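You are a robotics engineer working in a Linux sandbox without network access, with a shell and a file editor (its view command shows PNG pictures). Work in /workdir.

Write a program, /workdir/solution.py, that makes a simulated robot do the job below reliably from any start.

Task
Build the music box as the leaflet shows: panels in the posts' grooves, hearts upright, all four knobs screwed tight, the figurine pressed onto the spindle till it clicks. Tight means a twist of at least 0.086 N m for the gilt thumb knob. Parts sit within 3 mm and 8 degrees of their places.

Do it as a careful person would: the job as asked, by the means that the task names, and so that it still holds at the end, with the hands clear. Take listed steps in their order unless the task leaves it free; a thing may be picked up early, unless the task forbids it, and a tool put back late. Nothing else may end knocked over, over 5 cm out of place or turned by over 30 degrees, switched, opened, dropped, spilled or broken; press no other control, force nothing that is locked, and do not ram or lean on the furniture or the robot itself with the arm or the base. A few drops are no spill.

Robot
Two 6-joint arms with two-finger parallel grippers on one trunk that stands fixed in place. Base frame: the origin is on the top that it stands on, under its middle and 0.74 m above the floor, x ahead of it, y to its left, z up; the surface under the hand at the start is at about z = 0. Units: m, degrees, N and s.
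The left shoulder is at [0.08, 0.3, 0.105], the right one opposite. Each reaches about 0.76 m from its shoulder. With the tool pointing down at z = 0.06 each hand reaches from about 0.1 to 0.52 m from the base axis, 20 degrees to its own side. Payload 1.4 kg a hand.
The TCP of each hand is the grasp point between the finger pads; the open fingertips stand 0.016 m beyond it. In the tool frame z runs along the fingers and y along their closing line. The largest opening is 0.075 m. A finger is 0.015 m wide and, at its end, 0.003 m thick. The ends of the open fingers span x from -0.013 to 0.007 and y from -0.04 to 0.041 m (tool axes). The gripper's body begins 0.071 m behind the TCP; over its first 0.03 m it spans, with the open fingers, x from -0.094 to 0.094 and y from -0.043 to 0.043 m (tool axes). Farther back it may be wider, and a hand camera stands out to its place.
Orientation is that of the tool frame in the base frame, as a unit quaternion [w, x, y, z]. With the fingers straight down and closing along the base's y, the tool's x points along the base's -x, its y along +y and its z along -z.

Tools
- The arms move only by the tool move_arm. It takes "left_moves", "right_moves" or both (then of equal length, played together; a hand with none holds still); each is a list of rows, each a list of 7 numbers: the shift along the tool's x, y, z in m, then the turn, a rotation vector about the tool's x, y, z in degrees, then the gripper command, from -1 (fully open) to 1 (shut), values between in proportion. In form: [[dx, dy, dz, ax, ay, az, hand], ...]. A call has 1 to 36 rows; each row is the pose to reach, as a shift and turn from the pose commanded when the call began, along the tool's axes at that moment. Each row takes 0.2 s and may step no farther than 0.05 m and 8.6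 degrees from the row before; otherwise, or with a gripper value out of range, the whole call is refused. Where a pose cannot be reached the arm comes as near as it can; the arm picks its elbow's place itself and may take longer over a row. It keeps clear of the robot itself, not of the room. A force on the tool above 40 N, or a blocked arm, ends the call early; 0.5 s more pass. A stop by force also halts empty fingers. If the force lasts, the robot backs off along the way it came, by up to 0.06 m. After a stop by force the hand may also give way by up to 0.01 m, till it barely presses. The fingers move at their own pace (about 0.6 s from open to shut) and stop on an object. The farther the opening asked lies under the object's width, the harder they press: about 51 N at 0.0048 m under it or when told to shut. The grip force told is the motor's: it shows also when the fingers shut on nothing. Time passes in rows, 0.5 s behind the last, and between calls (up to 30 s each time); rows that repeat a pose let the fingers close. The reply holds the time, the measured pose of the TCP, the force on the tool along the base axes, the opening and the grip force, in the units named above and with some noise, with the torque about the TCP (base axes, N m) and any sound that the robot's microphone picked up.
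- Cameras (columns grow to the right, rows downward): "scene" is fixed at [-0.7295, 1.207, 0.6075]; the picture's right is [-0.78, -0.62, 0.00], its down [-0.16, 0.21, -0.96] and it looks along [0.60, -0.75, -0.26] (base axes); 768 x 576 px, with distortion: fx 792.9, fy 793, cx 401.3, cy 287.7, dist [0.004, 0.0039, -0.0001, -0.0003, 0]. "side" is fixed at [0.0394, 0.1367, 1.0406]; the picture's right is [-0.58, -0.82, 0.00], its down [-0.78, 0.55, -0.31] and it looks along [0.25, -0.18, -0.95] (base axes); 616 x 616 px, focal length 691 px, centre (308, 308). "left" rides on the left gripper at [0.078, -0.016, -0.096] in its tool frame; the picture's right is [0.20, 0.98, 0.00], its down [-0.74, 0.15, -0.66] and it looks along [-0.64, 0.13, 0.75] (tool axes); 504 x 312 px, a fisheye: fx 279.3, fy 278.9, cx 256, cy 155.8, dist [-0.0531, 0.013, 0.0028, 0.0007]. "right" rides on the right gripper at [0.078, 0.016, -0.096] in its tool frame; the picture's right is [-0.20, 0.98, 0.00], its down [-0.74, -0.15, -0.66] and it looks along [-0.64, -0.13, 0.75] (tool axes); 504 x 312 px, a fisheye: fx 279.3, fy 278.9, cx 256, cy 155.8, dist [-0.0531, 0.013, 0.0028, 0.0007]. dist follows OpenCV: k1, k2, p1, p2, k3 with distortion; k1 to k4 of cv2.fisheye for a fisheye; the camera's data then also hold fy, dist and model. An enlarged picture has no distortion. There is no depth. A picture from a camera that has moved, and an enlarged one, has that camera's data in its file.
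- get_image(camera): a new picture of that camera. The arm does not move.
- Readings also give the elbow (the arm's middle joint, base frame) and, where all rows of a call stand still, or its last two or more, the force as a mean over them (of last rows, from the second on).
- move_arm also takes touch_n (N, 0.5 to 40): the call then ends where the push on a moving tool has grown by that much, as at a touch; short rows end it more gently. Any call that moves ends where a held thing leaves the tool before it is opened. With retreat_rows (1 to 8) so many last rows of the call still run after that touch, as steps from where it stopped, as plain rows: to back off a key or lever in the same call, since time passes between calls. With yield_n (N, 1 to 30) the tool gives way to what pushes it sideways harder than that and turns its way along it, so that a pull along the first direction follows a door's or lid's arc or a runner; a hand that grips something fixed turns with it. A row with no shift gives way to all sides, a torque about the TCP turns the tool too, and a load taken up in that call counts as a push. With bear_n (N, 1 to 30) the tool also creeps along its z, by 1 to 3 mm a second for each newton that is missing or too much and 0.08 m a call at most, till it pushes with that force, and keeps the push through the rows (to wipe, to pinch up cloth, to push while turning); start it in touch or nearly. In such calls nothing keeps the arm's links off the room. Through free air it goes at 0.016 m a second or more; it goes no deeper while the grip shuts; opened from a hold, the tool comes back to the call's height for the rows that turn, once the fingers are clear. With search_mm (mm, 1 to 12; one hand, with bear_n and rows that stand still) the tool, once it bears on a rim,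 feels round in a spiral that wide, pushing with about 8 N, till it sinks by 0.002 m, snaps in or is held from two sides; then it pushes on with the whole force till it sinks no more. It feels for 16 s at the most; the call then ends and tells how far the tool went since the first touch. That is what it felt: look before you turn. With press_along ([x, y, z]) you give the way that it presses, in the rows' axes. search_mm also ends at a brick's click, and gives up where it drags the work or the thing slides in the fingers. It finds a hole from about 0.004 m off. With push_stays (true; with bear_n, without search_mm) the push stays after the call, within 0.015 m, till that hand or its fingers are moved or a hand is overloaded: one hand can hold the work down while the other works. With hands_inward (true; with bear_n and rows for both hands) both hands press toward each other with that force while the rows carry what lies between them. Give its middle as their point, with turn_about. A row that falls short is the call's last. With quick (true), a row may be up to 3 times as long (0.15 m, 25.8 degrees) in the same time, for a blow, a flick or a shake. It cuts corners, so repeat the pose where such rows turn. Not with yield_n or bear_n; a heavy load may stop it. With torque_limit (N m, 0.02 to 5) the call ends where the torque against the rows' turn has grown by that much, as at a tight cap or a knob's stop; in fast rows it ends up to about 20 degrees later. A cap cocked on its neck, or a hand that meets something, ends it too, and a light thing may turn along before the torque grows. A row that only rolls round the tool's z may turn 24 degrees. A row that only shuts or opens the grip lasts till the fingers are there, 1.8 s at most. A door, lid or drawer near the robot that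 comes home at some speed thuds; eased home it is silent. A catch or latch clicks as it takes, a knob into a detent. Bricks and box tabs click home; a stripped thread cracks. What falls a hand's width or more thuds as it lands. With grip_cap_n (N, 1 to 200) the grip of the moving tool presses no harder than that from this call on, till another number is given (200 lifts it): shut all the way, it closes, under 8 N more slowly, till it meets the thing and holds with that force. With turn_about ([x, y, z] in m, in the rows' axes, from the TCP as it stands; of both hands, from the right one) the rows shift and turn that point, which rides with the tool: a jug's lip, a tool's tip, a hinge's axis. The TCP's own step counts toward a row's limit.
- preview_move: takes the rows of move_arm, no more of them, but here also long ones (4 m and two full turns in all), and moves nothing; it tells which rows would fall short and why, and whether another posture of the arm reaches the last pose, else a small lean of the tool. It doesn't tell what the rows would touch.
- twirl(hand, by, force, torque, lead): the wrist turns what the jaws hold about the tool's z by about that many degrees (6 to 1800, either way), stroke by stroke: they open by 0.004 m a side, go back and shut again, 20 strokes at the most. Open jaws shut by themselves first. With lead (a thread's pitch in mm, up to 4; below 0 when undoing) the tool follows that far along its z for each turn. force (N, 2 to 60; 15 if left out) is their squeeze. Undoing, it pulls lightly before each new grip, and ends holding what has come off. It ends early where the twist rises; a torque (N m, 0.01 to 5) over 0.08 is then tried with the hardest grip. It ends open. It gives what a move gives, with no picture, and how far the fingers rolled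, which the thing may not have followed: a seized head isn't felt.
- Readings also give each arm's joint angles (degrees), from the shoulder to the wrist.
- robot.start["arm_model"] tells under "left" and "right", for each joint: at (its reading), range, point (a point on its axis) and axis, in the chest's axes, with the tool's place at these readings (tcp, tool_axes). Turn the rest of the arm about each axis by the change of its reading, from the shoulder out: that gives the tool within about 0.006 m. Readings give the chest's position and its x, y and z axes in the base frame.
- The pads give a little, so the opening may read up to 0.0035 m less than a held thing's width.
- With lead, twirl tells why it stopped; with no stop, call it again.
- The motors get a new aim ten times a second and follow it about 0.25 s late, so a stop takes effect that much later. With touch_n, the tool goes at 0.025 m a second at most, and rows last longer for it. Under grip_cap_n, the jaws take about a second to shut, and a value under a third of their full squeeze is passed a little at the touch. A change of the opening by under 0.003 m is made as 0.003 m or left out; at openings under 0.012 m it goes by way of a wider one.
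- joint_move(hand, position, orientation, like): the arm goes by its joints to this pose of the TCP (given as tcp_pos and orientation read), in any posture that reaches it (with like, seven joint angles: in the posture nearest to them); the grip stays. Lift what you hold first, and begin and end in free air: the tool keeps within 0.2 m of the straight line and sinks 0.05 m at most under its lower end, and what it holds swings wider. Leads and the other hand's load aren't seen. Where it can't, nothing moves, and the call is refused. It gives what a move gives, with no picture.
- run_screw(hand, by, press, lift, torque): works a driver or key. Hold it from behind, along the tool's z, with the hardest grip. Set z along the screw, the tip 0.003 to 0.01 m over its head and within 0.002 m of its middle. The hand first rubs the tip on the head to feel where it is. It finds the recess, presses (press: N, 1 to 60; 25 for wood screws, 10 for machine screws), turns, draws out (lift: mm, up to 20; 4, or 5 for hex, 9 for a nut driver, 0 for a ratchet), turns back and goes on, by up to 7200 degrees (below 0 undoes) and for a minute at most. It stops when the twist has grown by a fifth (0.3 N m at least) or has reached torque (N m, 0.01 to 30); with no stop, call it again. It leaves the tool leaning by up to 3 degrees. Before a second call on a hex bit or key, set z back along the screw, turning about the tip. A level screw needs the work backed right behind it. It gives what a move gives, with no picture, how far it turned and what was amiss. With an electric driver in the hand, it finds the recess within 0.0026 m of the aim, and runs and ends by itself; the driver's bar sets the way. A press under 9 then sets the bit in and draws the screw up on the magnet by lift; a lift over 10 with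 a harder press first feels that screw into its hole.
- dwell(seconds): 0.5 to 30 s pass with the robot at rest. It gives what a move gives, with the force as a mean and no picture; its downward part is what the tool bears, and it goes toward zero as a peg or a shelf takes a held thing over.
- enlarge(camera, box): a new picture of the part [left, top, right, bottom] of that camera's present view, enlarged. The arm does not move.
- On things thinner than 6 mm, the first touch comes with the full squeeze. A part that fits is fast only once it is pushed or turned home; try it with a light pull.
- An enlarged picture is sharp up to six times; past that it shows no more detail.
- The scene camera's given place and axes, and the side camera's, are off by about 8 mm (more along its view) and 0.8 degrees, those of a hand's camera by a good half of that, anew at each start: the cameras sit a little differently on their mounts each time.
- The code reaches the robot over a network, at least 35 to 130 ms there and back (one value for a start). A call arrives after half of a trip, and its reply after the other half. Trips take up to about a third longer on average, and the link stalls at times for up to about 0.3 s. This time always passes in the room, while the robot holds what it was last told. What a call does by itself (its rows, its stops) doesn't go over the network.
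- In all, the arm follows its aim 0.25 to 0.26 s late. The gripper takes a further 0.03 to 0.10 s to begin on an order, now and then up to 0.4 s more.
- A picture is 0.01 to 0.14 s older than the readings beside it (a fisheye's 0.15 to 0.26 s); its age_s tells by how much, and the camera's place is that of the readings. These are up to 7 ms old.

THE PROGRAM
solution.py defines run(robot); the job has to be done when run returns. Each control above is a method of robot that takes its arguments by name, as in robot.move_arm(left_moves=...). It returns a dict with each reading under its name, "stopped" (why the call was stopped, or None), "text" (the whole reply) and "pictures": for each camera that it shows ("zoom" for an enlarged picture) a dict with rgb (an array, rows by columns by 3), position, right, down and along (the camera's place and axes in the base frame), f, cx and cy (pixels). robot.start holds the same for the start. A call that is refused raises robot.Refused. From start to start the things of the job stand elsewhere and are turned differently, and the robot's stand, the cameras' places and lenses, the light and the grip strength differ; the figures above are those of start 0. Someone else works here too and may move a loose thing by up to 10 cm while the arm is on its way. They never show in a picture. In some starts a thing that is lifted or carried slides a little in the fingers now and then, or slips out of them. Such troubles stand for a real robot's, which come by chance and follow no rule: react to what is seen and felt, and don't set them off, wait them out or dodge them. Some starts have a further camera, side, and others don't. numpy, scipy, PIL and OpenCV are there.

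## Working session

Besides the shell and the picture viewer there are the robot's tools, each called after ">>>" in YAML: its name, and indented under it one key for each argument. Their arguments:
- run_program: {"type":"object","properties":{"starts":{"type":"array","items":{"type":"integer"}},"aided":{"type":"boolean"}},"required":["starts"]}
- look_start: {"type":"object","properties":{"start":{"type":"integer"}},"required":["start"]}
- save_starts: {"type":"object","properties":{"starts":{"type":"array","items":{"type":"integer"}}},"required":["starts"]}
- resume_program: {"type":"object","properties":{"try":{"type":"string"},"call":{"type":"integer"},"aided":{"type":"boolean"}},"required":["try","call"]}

Start 0 reads:
t: 0.0
left_tcp_pos: [0.3946, 0.2933, 0.1174]
left_orientation: [-0.01, -0.002, 1.0, -0.007]
left_ft_force: [0.5, -0.1, 1.5]
left_ft_torque: [-0.01, 0.0, 0.01]
left_gripper_width: 0.0749
left_gripper_force: 0.2
left_joint angles: [0.6, 25.0, 0.0, 76.0, 80.2, 89.2, 0.8]
left_elbow: [0.1911, 0.299, 0.344]
right_tcp_pos: [0.3985, -0.2931, 0.1212]
right_orientation: [-0.009, 0.002, 1.0, 0.006]
right_ft_force: [0.1, 1.1, 0.2]
right_ft_torque: [-0.01, -0.04, -0.02]
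right_gripper_width: 0.0749
right_gripper_force: 0.1
right_joint angles: [0.7, 25.9, 0.0, 73.7, 81.4, 89.3, 0.9]
right_elbow: [0.195, -0.2979, 0.3419]
chest position: [-0.0, 0.0001, 0.1051]
chest axes: [[1.0, 0.0, 0.0], [0.0, 1.0, 0.0], [0.0, 0.0, 1.0]]
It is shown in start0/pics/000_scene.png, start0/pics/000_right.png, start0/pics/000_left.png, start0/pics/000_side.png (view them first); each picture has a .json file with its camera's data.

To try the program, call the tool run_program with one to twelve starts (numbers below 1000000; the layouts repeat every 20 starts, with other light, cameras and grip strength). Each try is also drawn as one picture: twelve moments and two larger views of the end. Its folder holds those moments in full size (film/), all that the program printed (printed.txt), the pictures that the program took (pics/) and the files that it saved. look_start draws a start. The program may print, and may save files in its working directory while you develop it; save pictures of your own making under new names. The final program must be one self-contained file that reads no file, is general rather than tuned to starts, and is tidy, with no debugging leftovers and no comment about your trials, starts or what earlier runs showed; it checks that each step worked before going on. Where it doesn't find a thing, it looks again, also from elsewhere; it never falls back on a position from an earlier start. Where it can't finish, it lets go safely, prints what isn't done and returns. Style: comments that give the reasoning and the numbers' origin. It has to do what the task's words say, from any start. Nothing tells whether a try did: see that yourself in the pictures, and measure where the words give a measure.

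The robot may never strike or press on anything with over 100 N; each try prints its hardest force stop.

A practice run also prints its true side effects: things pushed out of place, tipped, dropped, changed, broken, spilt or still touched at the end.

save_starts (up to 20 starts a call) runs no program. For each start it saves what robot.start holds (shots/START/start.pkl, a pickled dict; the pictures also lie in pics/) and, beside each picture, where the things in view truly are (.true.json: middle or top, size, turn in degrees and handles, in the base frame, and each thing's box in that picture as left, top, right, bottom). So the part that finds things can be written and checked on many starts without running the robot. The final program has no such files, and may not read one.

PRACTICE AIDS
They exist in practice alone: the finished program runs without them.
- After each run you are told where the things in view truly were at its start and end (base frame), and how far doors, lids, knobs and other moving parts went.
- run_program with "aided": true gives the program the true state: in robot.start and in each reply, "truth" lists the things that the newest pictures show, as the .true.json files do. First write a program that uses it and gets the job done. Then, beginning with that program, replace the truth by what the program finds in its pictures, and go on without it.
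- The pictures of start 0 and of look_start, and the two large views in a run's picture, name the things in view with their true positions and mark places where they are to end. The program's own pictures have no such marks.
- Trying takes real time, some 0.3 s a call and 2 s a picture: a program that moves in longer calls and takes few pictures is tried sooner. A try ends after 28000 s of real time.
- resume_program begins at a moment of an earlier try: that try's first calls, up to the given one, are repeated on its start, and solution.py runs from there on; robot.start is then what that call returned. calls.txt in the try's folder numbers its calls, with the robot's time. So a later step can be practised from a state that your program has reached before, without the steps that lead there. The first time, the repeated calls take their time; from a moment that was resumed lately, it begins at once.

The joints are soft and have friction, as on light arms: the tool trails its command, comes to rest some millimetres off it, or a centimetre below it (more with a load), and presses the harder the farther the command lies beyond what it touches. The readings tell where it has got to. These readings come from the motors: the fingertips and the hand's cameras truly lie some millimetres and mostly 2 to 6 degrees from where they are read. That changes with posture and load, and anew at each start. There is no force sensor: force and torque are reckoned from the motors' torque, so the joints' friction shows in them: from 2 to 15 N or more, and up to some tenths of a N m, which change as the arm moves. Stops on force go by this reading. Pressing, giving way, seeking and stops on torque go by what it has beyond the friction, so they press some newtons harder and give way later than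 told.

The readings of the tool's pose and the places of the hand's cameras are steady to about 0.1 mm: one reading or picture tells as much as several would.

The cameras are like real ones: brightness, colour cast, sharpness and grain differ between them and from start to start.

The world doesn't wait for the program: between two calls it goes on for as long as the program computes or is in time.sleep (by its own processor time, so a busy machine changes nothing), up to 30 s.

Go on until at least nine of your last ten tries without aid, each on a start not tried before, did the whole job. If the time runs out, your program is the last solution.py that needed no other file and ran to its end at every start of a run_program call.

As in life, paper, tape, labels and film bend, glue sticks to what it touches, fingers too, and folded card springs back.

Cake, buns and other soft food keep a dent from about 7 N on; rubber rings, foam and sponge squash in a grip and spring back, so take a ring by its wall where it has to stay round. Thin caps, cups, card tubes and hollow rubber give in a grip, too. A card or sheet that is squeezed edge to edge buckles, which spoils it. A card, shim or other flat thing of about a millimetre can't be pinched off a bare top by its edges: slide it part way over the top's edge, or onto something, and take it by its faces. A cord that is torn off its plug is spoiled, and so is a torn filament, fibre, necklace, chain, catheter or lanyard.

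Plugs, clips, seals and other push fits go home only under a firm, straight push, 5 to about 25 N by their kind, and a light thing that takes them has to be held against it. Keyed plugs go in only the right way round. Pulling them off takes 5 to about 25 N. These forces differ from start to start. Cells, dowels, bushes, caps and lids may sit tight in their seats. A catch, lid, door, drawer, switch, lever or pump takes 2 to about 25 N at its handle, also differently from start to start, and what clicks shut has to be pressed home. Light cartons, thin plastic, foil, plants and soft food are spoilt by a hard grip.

```bash
cd /workdir; ls -laR . | head -50; cat start0/pics/*.json; nproc; free -g; python3 -c "import numpy, scipy, cv2, PIL; print(numpy.__version__, scipy.__version__, cv2.__version__, PIL.__version__)"; pip list 2>/dev/null
```

```text
.:
total 16
drwxr-xr-x  4 agent agent 4096 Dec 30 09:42 .
drwxr-xr-x 22 root  root  4096 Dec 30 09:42 ..
drwxr-xr-x  2 agent agent 4096 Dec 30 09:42 pics
drwxr-xr-x  3 agent agent 4096 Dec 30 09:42 start0

./pics:
total 8
drwxr-xr-x 2 agent agent 4096 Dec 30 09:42 .
drwxr-xr-x 4 agent agent 4096 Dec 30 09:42 ..

./start0:
total 12
drwxr-xr-x 3 agent agent 4096 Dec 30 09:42 .
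drwxr-xr-x 4 agent agent 4096 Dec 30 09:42 ..
drwxr-xr-x 2 agent agent 4096 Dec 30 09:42 pics

./start0/pics:
total 1732
drwxr-xr-x 2 agent agent   4096 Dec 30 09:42 .
drwxr-xr-x 3 agent agent   4096 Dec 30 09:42 ..
-rw-r--r-- 1 agent agent    274 Jan  1  1970 000_left.json
-rw-r--r-- 1 agent agent 249893 Jan  1  1970 000_left.png
-rw-r--r-- 1 agent agent    274 Jan  1  1970 000_right.json
-rw-r--r-- 1 agent agent 256098 Jan  1  1970 000_right.png
-rw-r--r-- 1 agent agent    276 Jan  1  1970 000_scene.json
-rw-r--r-- 1 agent agent 622576 Jan  1  1970 000_scene.png
-rw-r--r-- 1 agent agent    198 Jan  1  1970 000_side.json
-rw-r--r-- 1 agent agent 612712 Jan  1  1970 000_side.png
{"position": [0.3181, 0.2775, 0.2159], "right": [-0.2079, 0.9781, -0.0091], "down": [0.7509, 0.1656, 0.6393], "along": [0.6268, 0.1261, -0.7689], "f": 279.3, "cx": 256.0, "cy": 155.8, "fy": 278.9, "dist": [-0.0531, 0.013, 0.0028, 0.0007], "model": "fisheye", "age_s": 0.226}{"position": [0.3216, -0.2774, 0.219], "right": [0.2055, 0.9787, 0.0094], "down": [0.7501, -0.1636, 0.6408], "along": [0.6287, -0.1246, -0.7676], "f": 279.3, "cx": 256.0, "cy": 155.8, "fy": 278.9, "dist": [-0.0531, 0.013, 0.0028, 0.0007], "model": "fisheye", "age_s": 0.202}{"position": [-0.7295, 1.207, 0.6075], "right": [-0.7815, -0.624, 0.0], "down": [-0.1644, 0.2059, -0.9647], "along": [0.6019, -0.7539, -0.2635], "f": 792.9, "cx": 401.3, "cy": 287.7, "fy": 793.0, "dist": [0.004, 0.0039, -0.0001, -0.0003, 0], "model": "radial", "age_s": 0.041}{"position": [0.0394, 0.1367, 1.0406], "right": [-0.5782, -0.8159, 0.0], "down": [-0.7754, 0.5496, -0.311], "along": [0.2537, -0.1798, -0.9504], "f": 690.7, "cx": 308.0, "cy": 308.0, "age_s": 0.031}2
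               total        used        free      shared  buff/cache   available
Mem:               3           0           3           0           0           3
Swap:              0           0           0
2.3.5 1.16.1 4.12.0 12.3.0
```

View /workdir/start0/pics/000_scene.png

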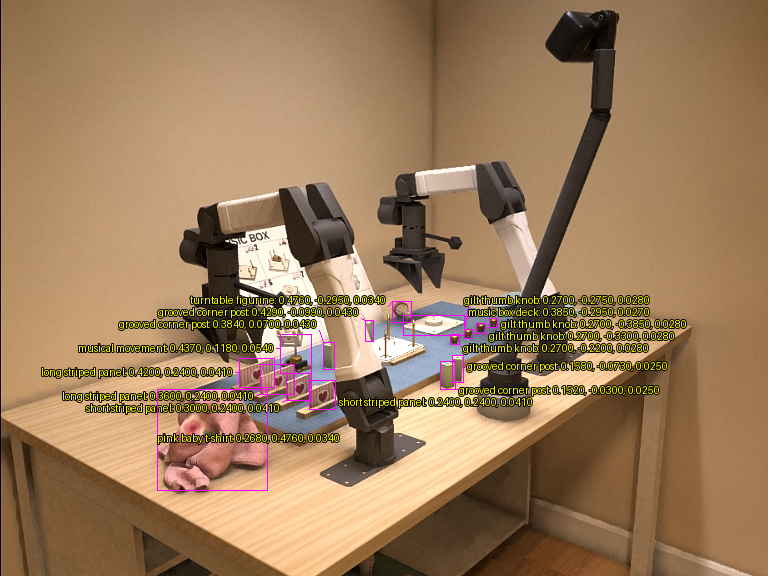

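View /workdir/start0/pics/000_side.png

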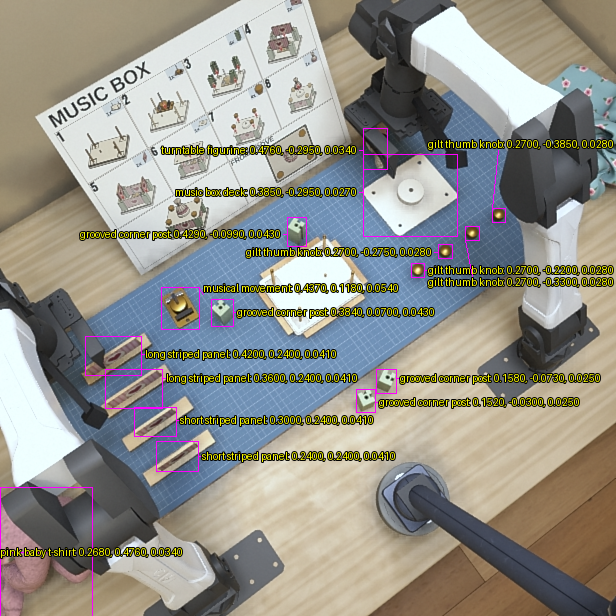

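View /workdir/start0/pics/000_left.png

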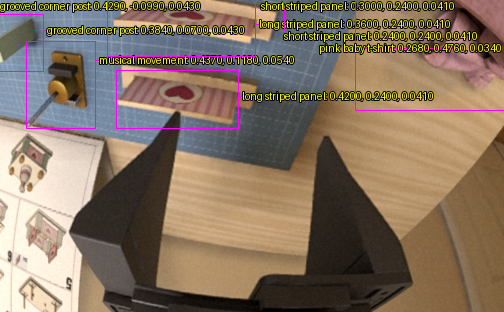

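View /workdir/start0/pics/000_right.png

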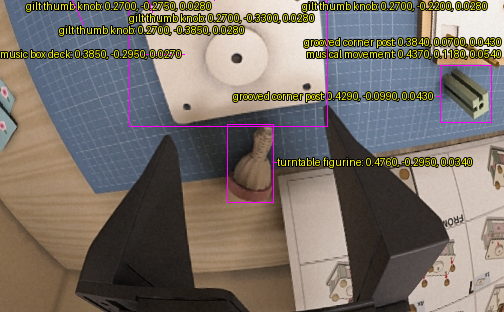

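>>> save_starts:
  starts: [0,1,2,3,4,5,6,7,8,9,10,11,12,13,14,15,16,17,18,19]

```text
shots/0: start.pkl, pics/000_scene.true.json, pics/000_right.true.json, pics/000_left.true.json, pics/000_side.true.json
shots/1: start.pkl, pics/000_scene.true.json, pics/000_right.true.json, pics/000_left.true.json, pics/000_side.true.json
shots/2: start.pkl, pics/000_scene.true.json, pics/000_right.true.json, pics/000_left.true.json, pics/000_side.true.json
shots/3: start.pkl, pics/000_scene.true.json, pics/000_right.true.json, pics/000_left.true.json, pics/000_side.true.json
shots/4: start.pkl, pics/000_scene.true.json, pics/000_right.true.json, pics/000_left.true.json, pics/000_side.true.json
shots/5: start.pkl, pics/000_scene.true.json, pics/000_right.true.json, pics/000_left.true.json, pics/000_side.true.json
shots/6: start.pkl, pics/000_scene.true.json, pics/000_right.true.json, pics/000_left.true.json, pics/000_side.true.json
shots/7: start.pkl, pics/000_scene.true.json, pics/000_right.true.json, pics/000_left.true.json, pics/000_side.true.json
shots/8: start.pkl, pics/000_scene.true.json, pics/000_right.true.json, pics/000_left.true.json, pics/000_side.true.json
shots/9: start.pkl, pics/000_scene.true.json, pics/000_right.true.json, pics/000_left.true.json, pics/000_side.true.json
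shots/10: start.pkl, pics/000_scene.true.json, pics/000_right.true.json, pics/000_left.true.json, pics/000_side.true.json
shots/11: start.pkl, pics/000_scene.true.json, pics/000_right.true.json, pics/000_left.true.json, pics/000_side.true.json
shots/12: start.pkl, pics/000_scene.true.json, pics/000_right.true.json, pics/000_left.true.json, pics/000_side.true.json
shots/13: start.pkl, pics/000_scene.true.json, pics/000_right.true.json, pics/000_left.true.json, pics/000_side.true.json
shots/14: start.pkl, pics/000_scene.true.json, pics/000_right.true.json, pics/000_left.true.json, pics/000_side.true.json
shots/15: start.pkl, pics/000_scene.true.json, pics/000_right.true.json, pics/000_left.true.json, pics/000_side.true.json
shots/16: start.pkl, pics/000_scene.true.json, pics/000_right.true.json, pics/000_left.true.json, pics/000_side.true.json
shots/17: start.pkl, pics/000_scene.true.json, pics/000_right.true.json, pics/000_left.true.json, pics/000_side.true.json
shots/18: start.pkl, pics/000_scene.true.json, pics/000_right.true.json, pics/000_left.true.json, pics/000_side.true.json
shots/19: start.pkl, pics/000_scene.true.json, pics/000_right.true.json, pics/000_left.true.json, pics/000_side.true.json
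```

```bash
cd /workdir; cat > solution.py <<'EOF'
from PIL import Image
def run(robot):
    print(robot.start.keys())
    for k,v in robot.start.items():
        if k!='pictures': print(k,v)
    print([m for m in dir(robot) if not m.startswith('_')])
    for box in ([20,0,360,290],[40,110,160,230],[110,70,230,190],[170,30,290,150],[230,0,350,120],[90,150,210,270],[150,110,270,230],[210,70,330,190],[250,220,380,350],[150,270,250,350],[350,130,470,250],[70,320,230,480],[400,190,520,290],[340,360,410,420]):
        r=robot.enlarge(camera='side',box=box)
        print({k:v for k,v in r['pictures']['zoom'].items() if k!='rgb'}, r['pictures']['zoom']['rgb'].shape)
    print(r['text'])
    for box in ([220,290,350,420],[350,290,510,400]):
        r=robot.enlarge(camera='scene',box=box)
        print({k:v for k,v in r['pictures']['zoom'].items() if k!='rgb'}, r['pictures']['zoom']['rgb'].shape)
EOF
```

```text
(no output)
```

>>> run_program:
  starts: [0]
  aided: true

```text
start 0: the program ran to its end; ended at 2 s after 16 calls; force stops 0; side effects: none; picture: runs/002_start0/film.png
truly, at the start (base frame, m): musical movement middle [0.437, 0.118, 0.054], turned 177.0 degrees; grooved corner post middle [0.384, 0.07, 0.043], turned -78.0 degrees; grooved corner post middle [0.429, -0.099, 0.043], turned -157.0 degrees; grooved corner post middle [0.158, -0.073, 0.025], turned -150.0 degrees; grooved corner post middle [0.152, -0.03, 0.025], turned -102.0 degrees; long striped panel middle [0.42, 0.24, 0.041], turned -90.0 degrees; long striped panel middle [0.36, 0.24, 0.041], turned -90.0 degrees; short striped panel middle [0.3, 0.24, 0.041], turned -90.0 degrees; short striped panel middle [0.24, 0.24, 0.041], turned -90.0 degrees; music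 box deck middle [0.385, -0.295, 0.027], turned -90.0 degrees; gilt thumb knob middle [0.27, -0.22, 0.028], turned -90.0 degrees; gilt thumb knob middle [0.27, -0.275, 0.028], turned -90.0 degrees; gilt thumb knob middle [0.27, -0.33, 0.028], turned -90.0 degrees; gilt thumb knob middle [0.27, -0.385, 0.028], turned -90.0 degrees; turntable figurine middle [0.476, -0.295, 0.034], turned 154.0 degrees; pink baby t-shirt middle [0.268, 0.476, 0.034], its own corners (two of the hem, then the upper outer ends) [[0.22, 0.437, 0.002], [0.251, 0.454, 0.002], [0.348, 0.425, 0.006], [0.231, 0.566, 0.001]], the middle of its top edge [0.348, 0.519, 0.008], 23% lying open
truly, at the end (base frame, m): musical movement middle [0.437, 0.118, 0.054], turned 177.0 degrees; grooved corner post middle [0.384, 0.07, 0.043], turned -78.0 degrees; grooved corner post middle [0.429, -0.099, 0.043], turned -157.0 degrees; grooved corner post middle [0.158, -0.073, 0.025], turned -150.0 degrees; grooved corner post middle [0.152, -0.03, 0.025], turned -102.0 degrees; long striped panel middle [0.42, 0.24, 0.041], turned -90.0 degrees; long striped panel middle [0.36, 0.24, 0.041], turned -90.0 degrees; short striped panel middle [0.3, 0.24, 0.041], turned -90.0 degrees; short striped panel middle [0.24, 0.24, 0.041], turned -90.0 degrees; music box deck middle [0.385, -0.295, 0.027], turned -90.0 degrees; gilt thumb knob middle [0.27, -0.22, 0.028], turned -90.0 degrees; gilt thumb knob middle [0.27, -0.275, 0.028], turned -90.0 degrees; gilt thumb knob middle [0.27, -0.33, 0.028], turned -90.0 degrees; gilt thumb knob middle [0.27, -0.385, 0.028], turned -90.0 degrees; turntable figurine middle [0.476, -0.295, 0.034], turned 154.0 degrees; pink baby t-shirt middle [0.268, 0.476, 0.034],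 its own corners (two of the hem, then the upper outer ends) [[0.22, 0.437, 0.002], [0.251, 0.454, 0.002], [0.348, 0.425, 0.006], [0.231, 0.566, 0.001]], the middle of its top edge [0.348, 0.519, 0.008], 23% lying open
), 'right': array([-0.5782, -0.8159,  0.    ]), 'down': array([-0.7754,  0.5496, -0.311 ]), 'along': array([ 0.2537, -0.1798, -0.9504]), 'f': 3545.4, 'cx': 811.1, 'cy': 1016.4, 'age_s': 0.03} (616, 616, 3)
{'position': array([0.0394, 0.1367, 1.0406]), 'right': array([-0.5782, -0.8159,  0.    ]), 'down': array([-0.7754,  0.5496, -0.311 ]), 'along': array([ 0.2537, -0.1798, -0.9504]), 'f': 3545.4, 'cx': 503.1, 'cy': 1221.7, 'age_s': 0.04} (616, 616, 3)
{'position': array([0.0394, 0.1367, 1.0406]), 'right': array([-0.5782, -0.8159,  0.    ]), 'down': array([-0.7754,  0.5496, -0.311 ]), 'along': array([ 0.2537, -0.1798, -0.9504]), 'f': 3272.7, 'cx': 274.8, 'cy': 417.0, 'age_s': 0.026} (616, 616, 3)
{'position': array([0.0394, 0.1367, 1.0406]), 'right': array([-0.5782, -0.8159,  0.    ]), 'down': array([-0.7754,  0.5496, -0.311 ]), 'along': array([ 0.2537, -0.1798, -0.9504]), 'f': 4254.5, 'cx': 973.3, 'cy': 295.7, 'age_s': 0.035} (616, 616, 3)
{'position': array([0.0394, 0.1367, 1.0406]), 'right': array([-0.5782, -0.8159,  0.    ]), 'down': array([-0.7754,  0.5496, -0.311 ]), 'along': array([ 0.2537, -0.1798, -0.9504]), 'f': 3545.4, 'cx': -215.6, 'cy': 913.7, 'age_s': 0.021} (616, 616, 3)
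{'position': array([0.0394, 0.1367, 1.0406]), 'right': array([-0.5782, -0.8159,  0.    ]), 'down': array([-0.7754,  0.5496, -0.311 ]), 'along': array([ 0.2537, -0.1798, -0.9504]), 'f': 2659.1, 'cx': 916.3, 'cy': -46.2, 'age_s': 0.041} (616, 616, 3)
{'position': array([0.0394, 0.1367, 1.0406]), 'right': array([-0.5782, -0.8159,  0.    ]), 'down': array([-0.7754,  0.5496, -0.311 ]), 'along': array([ 0.2537, -0.1798, -0.9504]), 'f': 3545.4, 'cx': -472.3, 'cy': 657.1, 'age_s': 0.05} (616, 616, 3)
{'position': array([0.0394, 0.1367, 1.0406]), 'right': array([-0.5782, -0.8159,  0.    ]), 'down': array([-0.7754,  0.5496, -0.311 ]), 'along': array([ 0.2537, -0.1798, -0.9504]), 'f': 6077.8, 'cx': -281.6, 'cy': -413.6, 'age_s': 0.05} (616, 616, 3)
8.80 times; it has an f, cx and cy of its own
{'position': array([-0.7295,  1.207 ,  0.6075]), 'right': array([-0.7815, -0.624 ,  0.    ]), 'down': array([-0.1644,  0.2059, -0.9647]), 'along': array([ 0.6019, -0.7539, -0.2635]), 'f': 3516.1, 'cx': 899.4, 'cy': -10.4, 'age_s': 0.046} (576, 768, 3)
{'position': array([-0.7295,  1.207 ,  0.6075]), 'right': array([-0.7815, -0.624 ,  0.    ]), 'down': array([-0.1644,  0.2059, -0.9647]), 'along': array([ 0.6019, -0.7539, -0.2635]), 'f': 3806.2, 'cx': 246.1, 'cy': 12.8, 'age_s': 0.022} (576, 768, 3)
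```

```bash
cd /workdir; ls -R runs | head -60; cat runs/002_start0/printed.txt | cut -c1-3000 | head -40; cat shots/0/pics/000_side.true.json
```

```text
runs:
002_start0

runs/002_start0:
calls.txt
film
film.png
pics
printed.txt
solution.py

runs/002_start0/film:
00_0s.png
01_0s.png
02_0s.png
03_0s.png
04_0s.png
05_0s.png
06_2s.png
07_2s.png
08_2s.png
09_2s.png
10_2s.png
11_2s.png

runs/002_start0/pics:
000_left.json
000_left.png
000_right.json
000_right.png
000_scene.json
000_scene.png
000_side.json
000_side.png
001_zoom.json
001_zoom.png
002_zoom.json
002_zoom.png
003_zoom.json
003_zoom.png
004_zoom.json
004_zoom.png
005_zoom.json
005_zoom.png
006_zoom.json
006_zoom.png
007_zoom.json
007_zoom.png
008_zoom.json
008_zoom.png
009_zoom.json
009_zoom.png
010_zoom.json
010_zoom.png
011_zoom.json
011_zoom.png
012_zoom.json
012_zoom.png
013_zoom.json
013_zoom.png
dict_keys(['stopped', 'text', 't', 'left_tcp_pos', 'left_orientation', 'left_ft_force', 'left_ft_torque', 'left_gripper_width', 'left_gripper_force', 'left_joint angles', 'left_elbow', 'right_tcp_pos', 'right_orientation', 'right_ft_force', 'right_ft_torque', 'right_gripper_width', 'right_gripper_force', 'right_joint angles', 'right_elbow', 'chest position', 'chest axes', 'truth', 'pictures', 'arm_model'])
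stopped None
text t: 0.0
left_tcp_pos: [0.3946, 0.2933, 0.1174]
left_orientation: [-0.01, -0.002, 1.0, -0.007]
left_ft_force: [0.5, -0.1, 1.5]
left_ft_torque: [-0.01, 0.0, 0.01]
left_gripper_width: 0.0749
left_gripper_force: 0.2
left_joint angles: [0.6, 25.0, 0.0, 76.0, 80.2, 89.2, 0.8]
left_elbow: [0.1911, 0.299, 0.344]
right_tcp_pos: [0.3985, -0.2931, 0.1212]
right_orientation: [-0.009, 0.002, 1.0, 0.006]
right_ft_force: [0.1, 1.1, 0.2]
right_ft_torque: [-0.01, -0.04, -0.02]
right_gripper_width: 0.0749
right_gripper_force: 0.1
right_joint angles: [0.7, 25.9, 0.0, 73.7, 81.4, 89.3, 0.9]
right_elbow: [0.195, -0.2979, 0.3419]
chest position: [-0.0, 0.0001, 0.1051]
chest axes: [[1.0, 0.0, 0.0], [0.0, 1.0, 0.0], [0.0, 0.0, 1.0]]
t 0.0
left_tcp_pos [0.3946, 0.2933, 0.1174]
left_orientation [-0.01, -0.002, 1.0, -0.007]
left_ft_force [0.5, -0.1, 1.5]
left_ft_torque [-0.01, 0.0, 0.01]
left_gripper_width 0.0749
left_gripper_force 0.2
left_joint angles [0.6, 25.0, 0.0, 76.0, 80.2, 89.2, 0.8]
left_elbow [0.1911, 0.299, 0.344]
right_tcp_pos [0.3985, -0.2931, 0.1212]
right_orientation [-0.009, 0.002, 1.0, 0.006]
right_ft_force [0.1, 1.1, 0.2]
right_ft_torque [-0.01, -0.04, -0.02]
right_gripper_width 0.0749
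right_gripper_force 0.1
right_joint angles [0.7, 25.9, 0.0, 73.7, 81.4, 89.3, 0.9]
right_elbow [0.195, -0.2979, 0.3419]
chest position [-0.0, 0.0001, 0.1051]
chest axes [[1.0, 0.0, 0.0], [0.0, 1.0, 0.0], [0.0, 0.0, 1.0]]
{"time_s": 0.0, "things": [{"name": "musical movement", "centre": [0.437, 0.118, 0.054], "size": [0.06, 0.038, 0.071], "yaw": 177.0, "tilt": 0, "foot_top_z": [0.018, 0.089], "box": [161, 287, 199, 329]}, {"name": "grooved corner post", "centre": [0.384, 0.07, 0.043], "size": [0.02, 0.02, 0.05], "yaw": -78.0, "tilt": 0, "foot_top_z": [0.018, 0.068], "box": [211, 299, 233, 326]}, {"name": "grooved corner post", "centre": [0.429, -0.099, 0.043], "size": [0.02, 0.02, 0.05], "yaw": -157.0, "tilt": 0, "foot_top_z": [0.018, 0.068], "box": [287, 217, 306, 246]}, {"name": "grooved corner post", "centre": [0.158, -0.073, 0.025], "size": [0.02, 0.02, 0.05], "yaw": -150.0, "tilt": 0, "foot_top_z": [0.0, 0.05], "box": [376, 369, 396, 393]}, {"name": "grooved corner post", "centre": [0.152, -0.03, 0.025], "size": [0.02, 0.02, 0.05], "yaw": -102.0, "tilt": 0, "foot_top_z": [0.0, 0.05], "box": [356, 389, 375, 412]}, {"name": "long striped panel", "centre": [0.42, 0.24, 0.041], "size": [0.084, 0.004, 0.046], "yaw": -90.0, "tilt": 0, "foot_top_z": [0.018, 0.064], "box": [85, 336, 141, 375]}, {"name": "long striped panel", "centre": [0.36, 0.24, 0.041], "size": [0.084, 0.004, 0.046], "yaw": -90.0, "tilt": 0, "foot_top_z": [0.018, 0.064], "box": [105, 369, 162, 408]}, {"name": "short striped panel", "centre": [0.3, 0.24, 0.041], "size": [0.06, 0.004, 0.046], "yaw": -90.0, "tilt": 0, "foot_top_z": [0.018, 0.064], "box": [134, 407, 176, 436]}, {"name": "short striped panel", "centre": [0.24, 0.24, 0.041], "size": [0.06, 0.004, 0.046], "yaw": -90.0, "tilt": 0, "foot_top_z": [0.018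, 0.064], "box": [156, 441, 198, 471]}, {"name": "music box deck", "centre": [0.385, -0.295, 0.027], "size": [0.126, 0.102, 0.017], "yaw": -90.0, "tilt": 0, "foot_top_z": [0.018, 0.035], "box": [363, 154, 457, 236]}, {"name": "gilt thumb knob", "centre": [0.27, -0.22, 0.028], "size": [0.02, 0.02, 0.02], "yaw": -90.0, "tilt": 0, "foot_top_z": [0.018, 0.038], "box": [411, 263, 424, 277]}, {"name": "gilt thumb knob", "centre": [0.27, -0.275, 0.028], "size": [0.02, 0.02, 0.02], "yaw": -90.0, "tilt": 0, "foot_top_z": [0.018, 0.038], "box": [438, 244, 452, 258]}, {"name": "gilt thumb knob", "centre": [0.27, -0.33, 0.028], "size": [0.02, 0.02, 0.02], "yaw": -90.0, "tilt": 0, "foot_top_z": [0.018, 0.038], "box": [465, 226, 479, 240]}, {"name": "gilt thumb knob", "centre": [0.27, -0.385, 0.028], "size": [0.02, 0.02, 0.02], "yaw": -90.0, "tilt": 0, "foot_top_z": [0.018, 0.038], "box": [492, 208, 505, 222]}, {"name": "turntable figurine", "centre": [0.476, -0.295, 0.034], "size": [0.04, 0.04, 0.063], "yaw": 154.0, "tilt": 100, "foot_top_z": [0.009, 0.059], "box": [363, 128, 387, 169]}, {"name": "pink baby t-shirt", "centre": [0.268, 0.476, 0.034], "corners": [[0.185, 0.424, 0.011], [0.344, 0.419, 0.019], [0.348, 0.519, 0.008], [0.214, 0.572, 0.015]], "top_z": 0.113, "own_corners": [[0.22, 0.437, 0.002], [0.251, 0.454, 0.002], [0.348, 0.425, 0.006], [0.231, 0.566, 0.001]], "lies_open": 0.23, "neck": [0.348, 0.519, 0.008], "box": [0, 487, 92, 616]}]}
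```

View /workdir/runs/002_start0/pics/001_zoom.png

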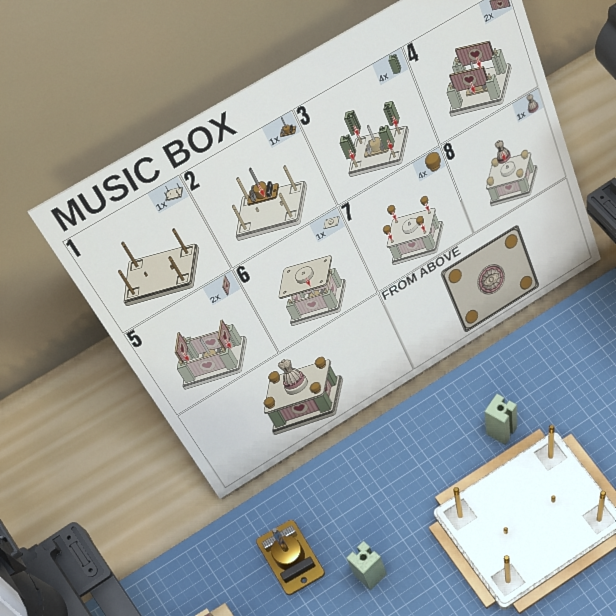

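```bash
cd /workdir; cat > mont.py <<'EOF'
import sys
from PIL import Image
def mont(files,out,cols=2,scale=1.0):
    ims=[Image.open(f).convert('RGB') if isinstance(f,str) else Image.fromarray(f) for f in files]
    if scale!=1: ims=[i.resize((int(i.width*scale),int(i.height*scale)),Image.LANCZOS) for i in ims]
    w=max(i.width for i in ims);h=max(i.height for i in ims)
    rows=(len(ims)+cols-1)//cols
    M=Image.new('RGB',(w*cols,h*rows))
    for k,i in enumerate(ims): M.paste(i,((k%cols)*w,(k//cols)*h))
    M.save(out)
if __name__=='__main__':
    mont(sys.argv[4:],sys.argv[1],int(sys.argv[2]),float(sys.argv[3]))
EOF
mkdir -p v; P=runs/002_start0/pics; python3 mont.py v/a.png 2 1 $P/00[2345]_zoom.png; python3 mont.py v/b.png 2 1 $P/00[678]_zoom.png $P/009_zoom.png; python3 mont.py v/c.png 2 1 $P/01[0123]_zoom.png; python3 mont.py v/d.png 2 1 $P/01[56]_zoom.png; grep -A3 arm_model runs/002_start0/printed.txt | cut -c1-3000;  grep "dwell" runs/002_start0/printed.txt
```

```text
dict_keys(['stopped', 'text', 't', 'left_tcp_pos', 'left_orientation', 'left_ft_force', 'left_ft_torque', 'left_gripper_width', 'left_gripper_force', 'left_joint angles', 'left_elbow', 'right_tcp_pos', 'right_orientation', 'right_ft_force', 'right_ft_torque', 'right_gripper_width', 'right_gripper_force', 'right_joint angles', 'right_elbow', 'chest position', 'chest axes', 'truth', 'pictures', 'arm_model'])
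stopped None
text t: 0.0
left_tcp_pos: [0.3946, 0.2933, 0.1174]
--
arm_model {'left': {'at': [0.62, 24.97, 0.0, 76.01, 80.23, 89.16, 0.83], 'range': [[-148.0, 173.0], [-88.0, 118.0], [0.0, 0.0], [2.0, 175.0], [-88.0, 88.0], [2.0, 178.0], [-118.0, 118.0]], 'point': [[0.06, 0.3, -0.0409], [0.08, 0.2998, 0.0], [0.08, 0.2998, 0.0], [0.1914, 0.2986, 0.2394], [0.4433, 0.2958, 0.2516], [0.4813, 0.2954, 0.1768], [0.441, 0.2954, 0.1423]], 'axis': [[0.0, 0.0, -1.0], [0.0108, 0.9999, 0.0], [0.0, 0.0, 0.0], [0.0108, 0.9999, 0.0], [0.0108, 0.9999, 0.0], [0.9997, -0.0108, -0.021], [0.0212, 0.0144, 0.9997]], 'slides': [False, False, False, False, False, False, False], 'tcp': [0.3943, 0.2933, 0.0123], 'tool_axes': [[-0.9998, -0.0036, 0.0212], [-0.0039, 0.9999, -0.0143], [-0.0212, -0.0144, -0.9997]]}, 'right': {'at': [0.66, 25.92, 0.0, 73.75, 81.43, 89.26, 0.9], 'range': [[-148.0, 173.0], [-88.0, 118.0], [0.0, 0.0], [2.0, 175.0], [-88.0, 88.0], [2.0, 178.0], [-118.0, 118.0]], 'point': [[0.06, -0.3, -0.0409], [0.08, -0.2997, 0.0], [0.08, -0.2997, 0.0], [0.1954, -0.2984, 0.2375], [0.447, -0.2955, 0.2555], [0.485, -0.2951, 0.1808], [0.4449, -0.2951, 0.1462]], 'axis': [[0.0, 0.0, 1.0], [-0.0116, 0.9999, 0.0], [0.0, 0.0, 0.0], [-0.0116, 0.9999, 0.0], [-0.0116, 0.9999, 0.0], [-0.9998, -0.0116, 0.019], [-0.0191, 0.0127, -0.9997]], 'slides': [False, False, False, False, False, False, False], 'tcp': [0.3984, -0.2932, 0.0161], 'tool_axes': [[-0.9998, 0.0042, 0.0192], [0.0044, 0.9999, 0.0126], [-0.0191, 0.0127, -0.9997]]}}
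['Refused', 'start']
{'position': array([0.0394, 0.1367, 1.0406]), 'right': array([-0.5782, -0.8159,  0.    ]), 'down': array([-0.7754,  0.5496, -0.311 ]), 'along': array([ 0.2537, -0.1798, -0.9504]), 'f': 1251.3, 'cx': 521.8, 'cy': 558.0, 'age_s': 0.02} (616, 616, 3)
{'position': array([0.0394, 0.1367, 1.0406]), 'right': array([-0.5782, -0.8159,  0.    ]), 'down': array([-0.7754,  0.5496, -0.311 ]), 'along': array([ 0.2537, -0.1798, -0.9504]), 'f': 3545.4, 'cx': 1375.7, 'cy': 1016.4, 'age_s': 0.04} (616, 616, 3)
```

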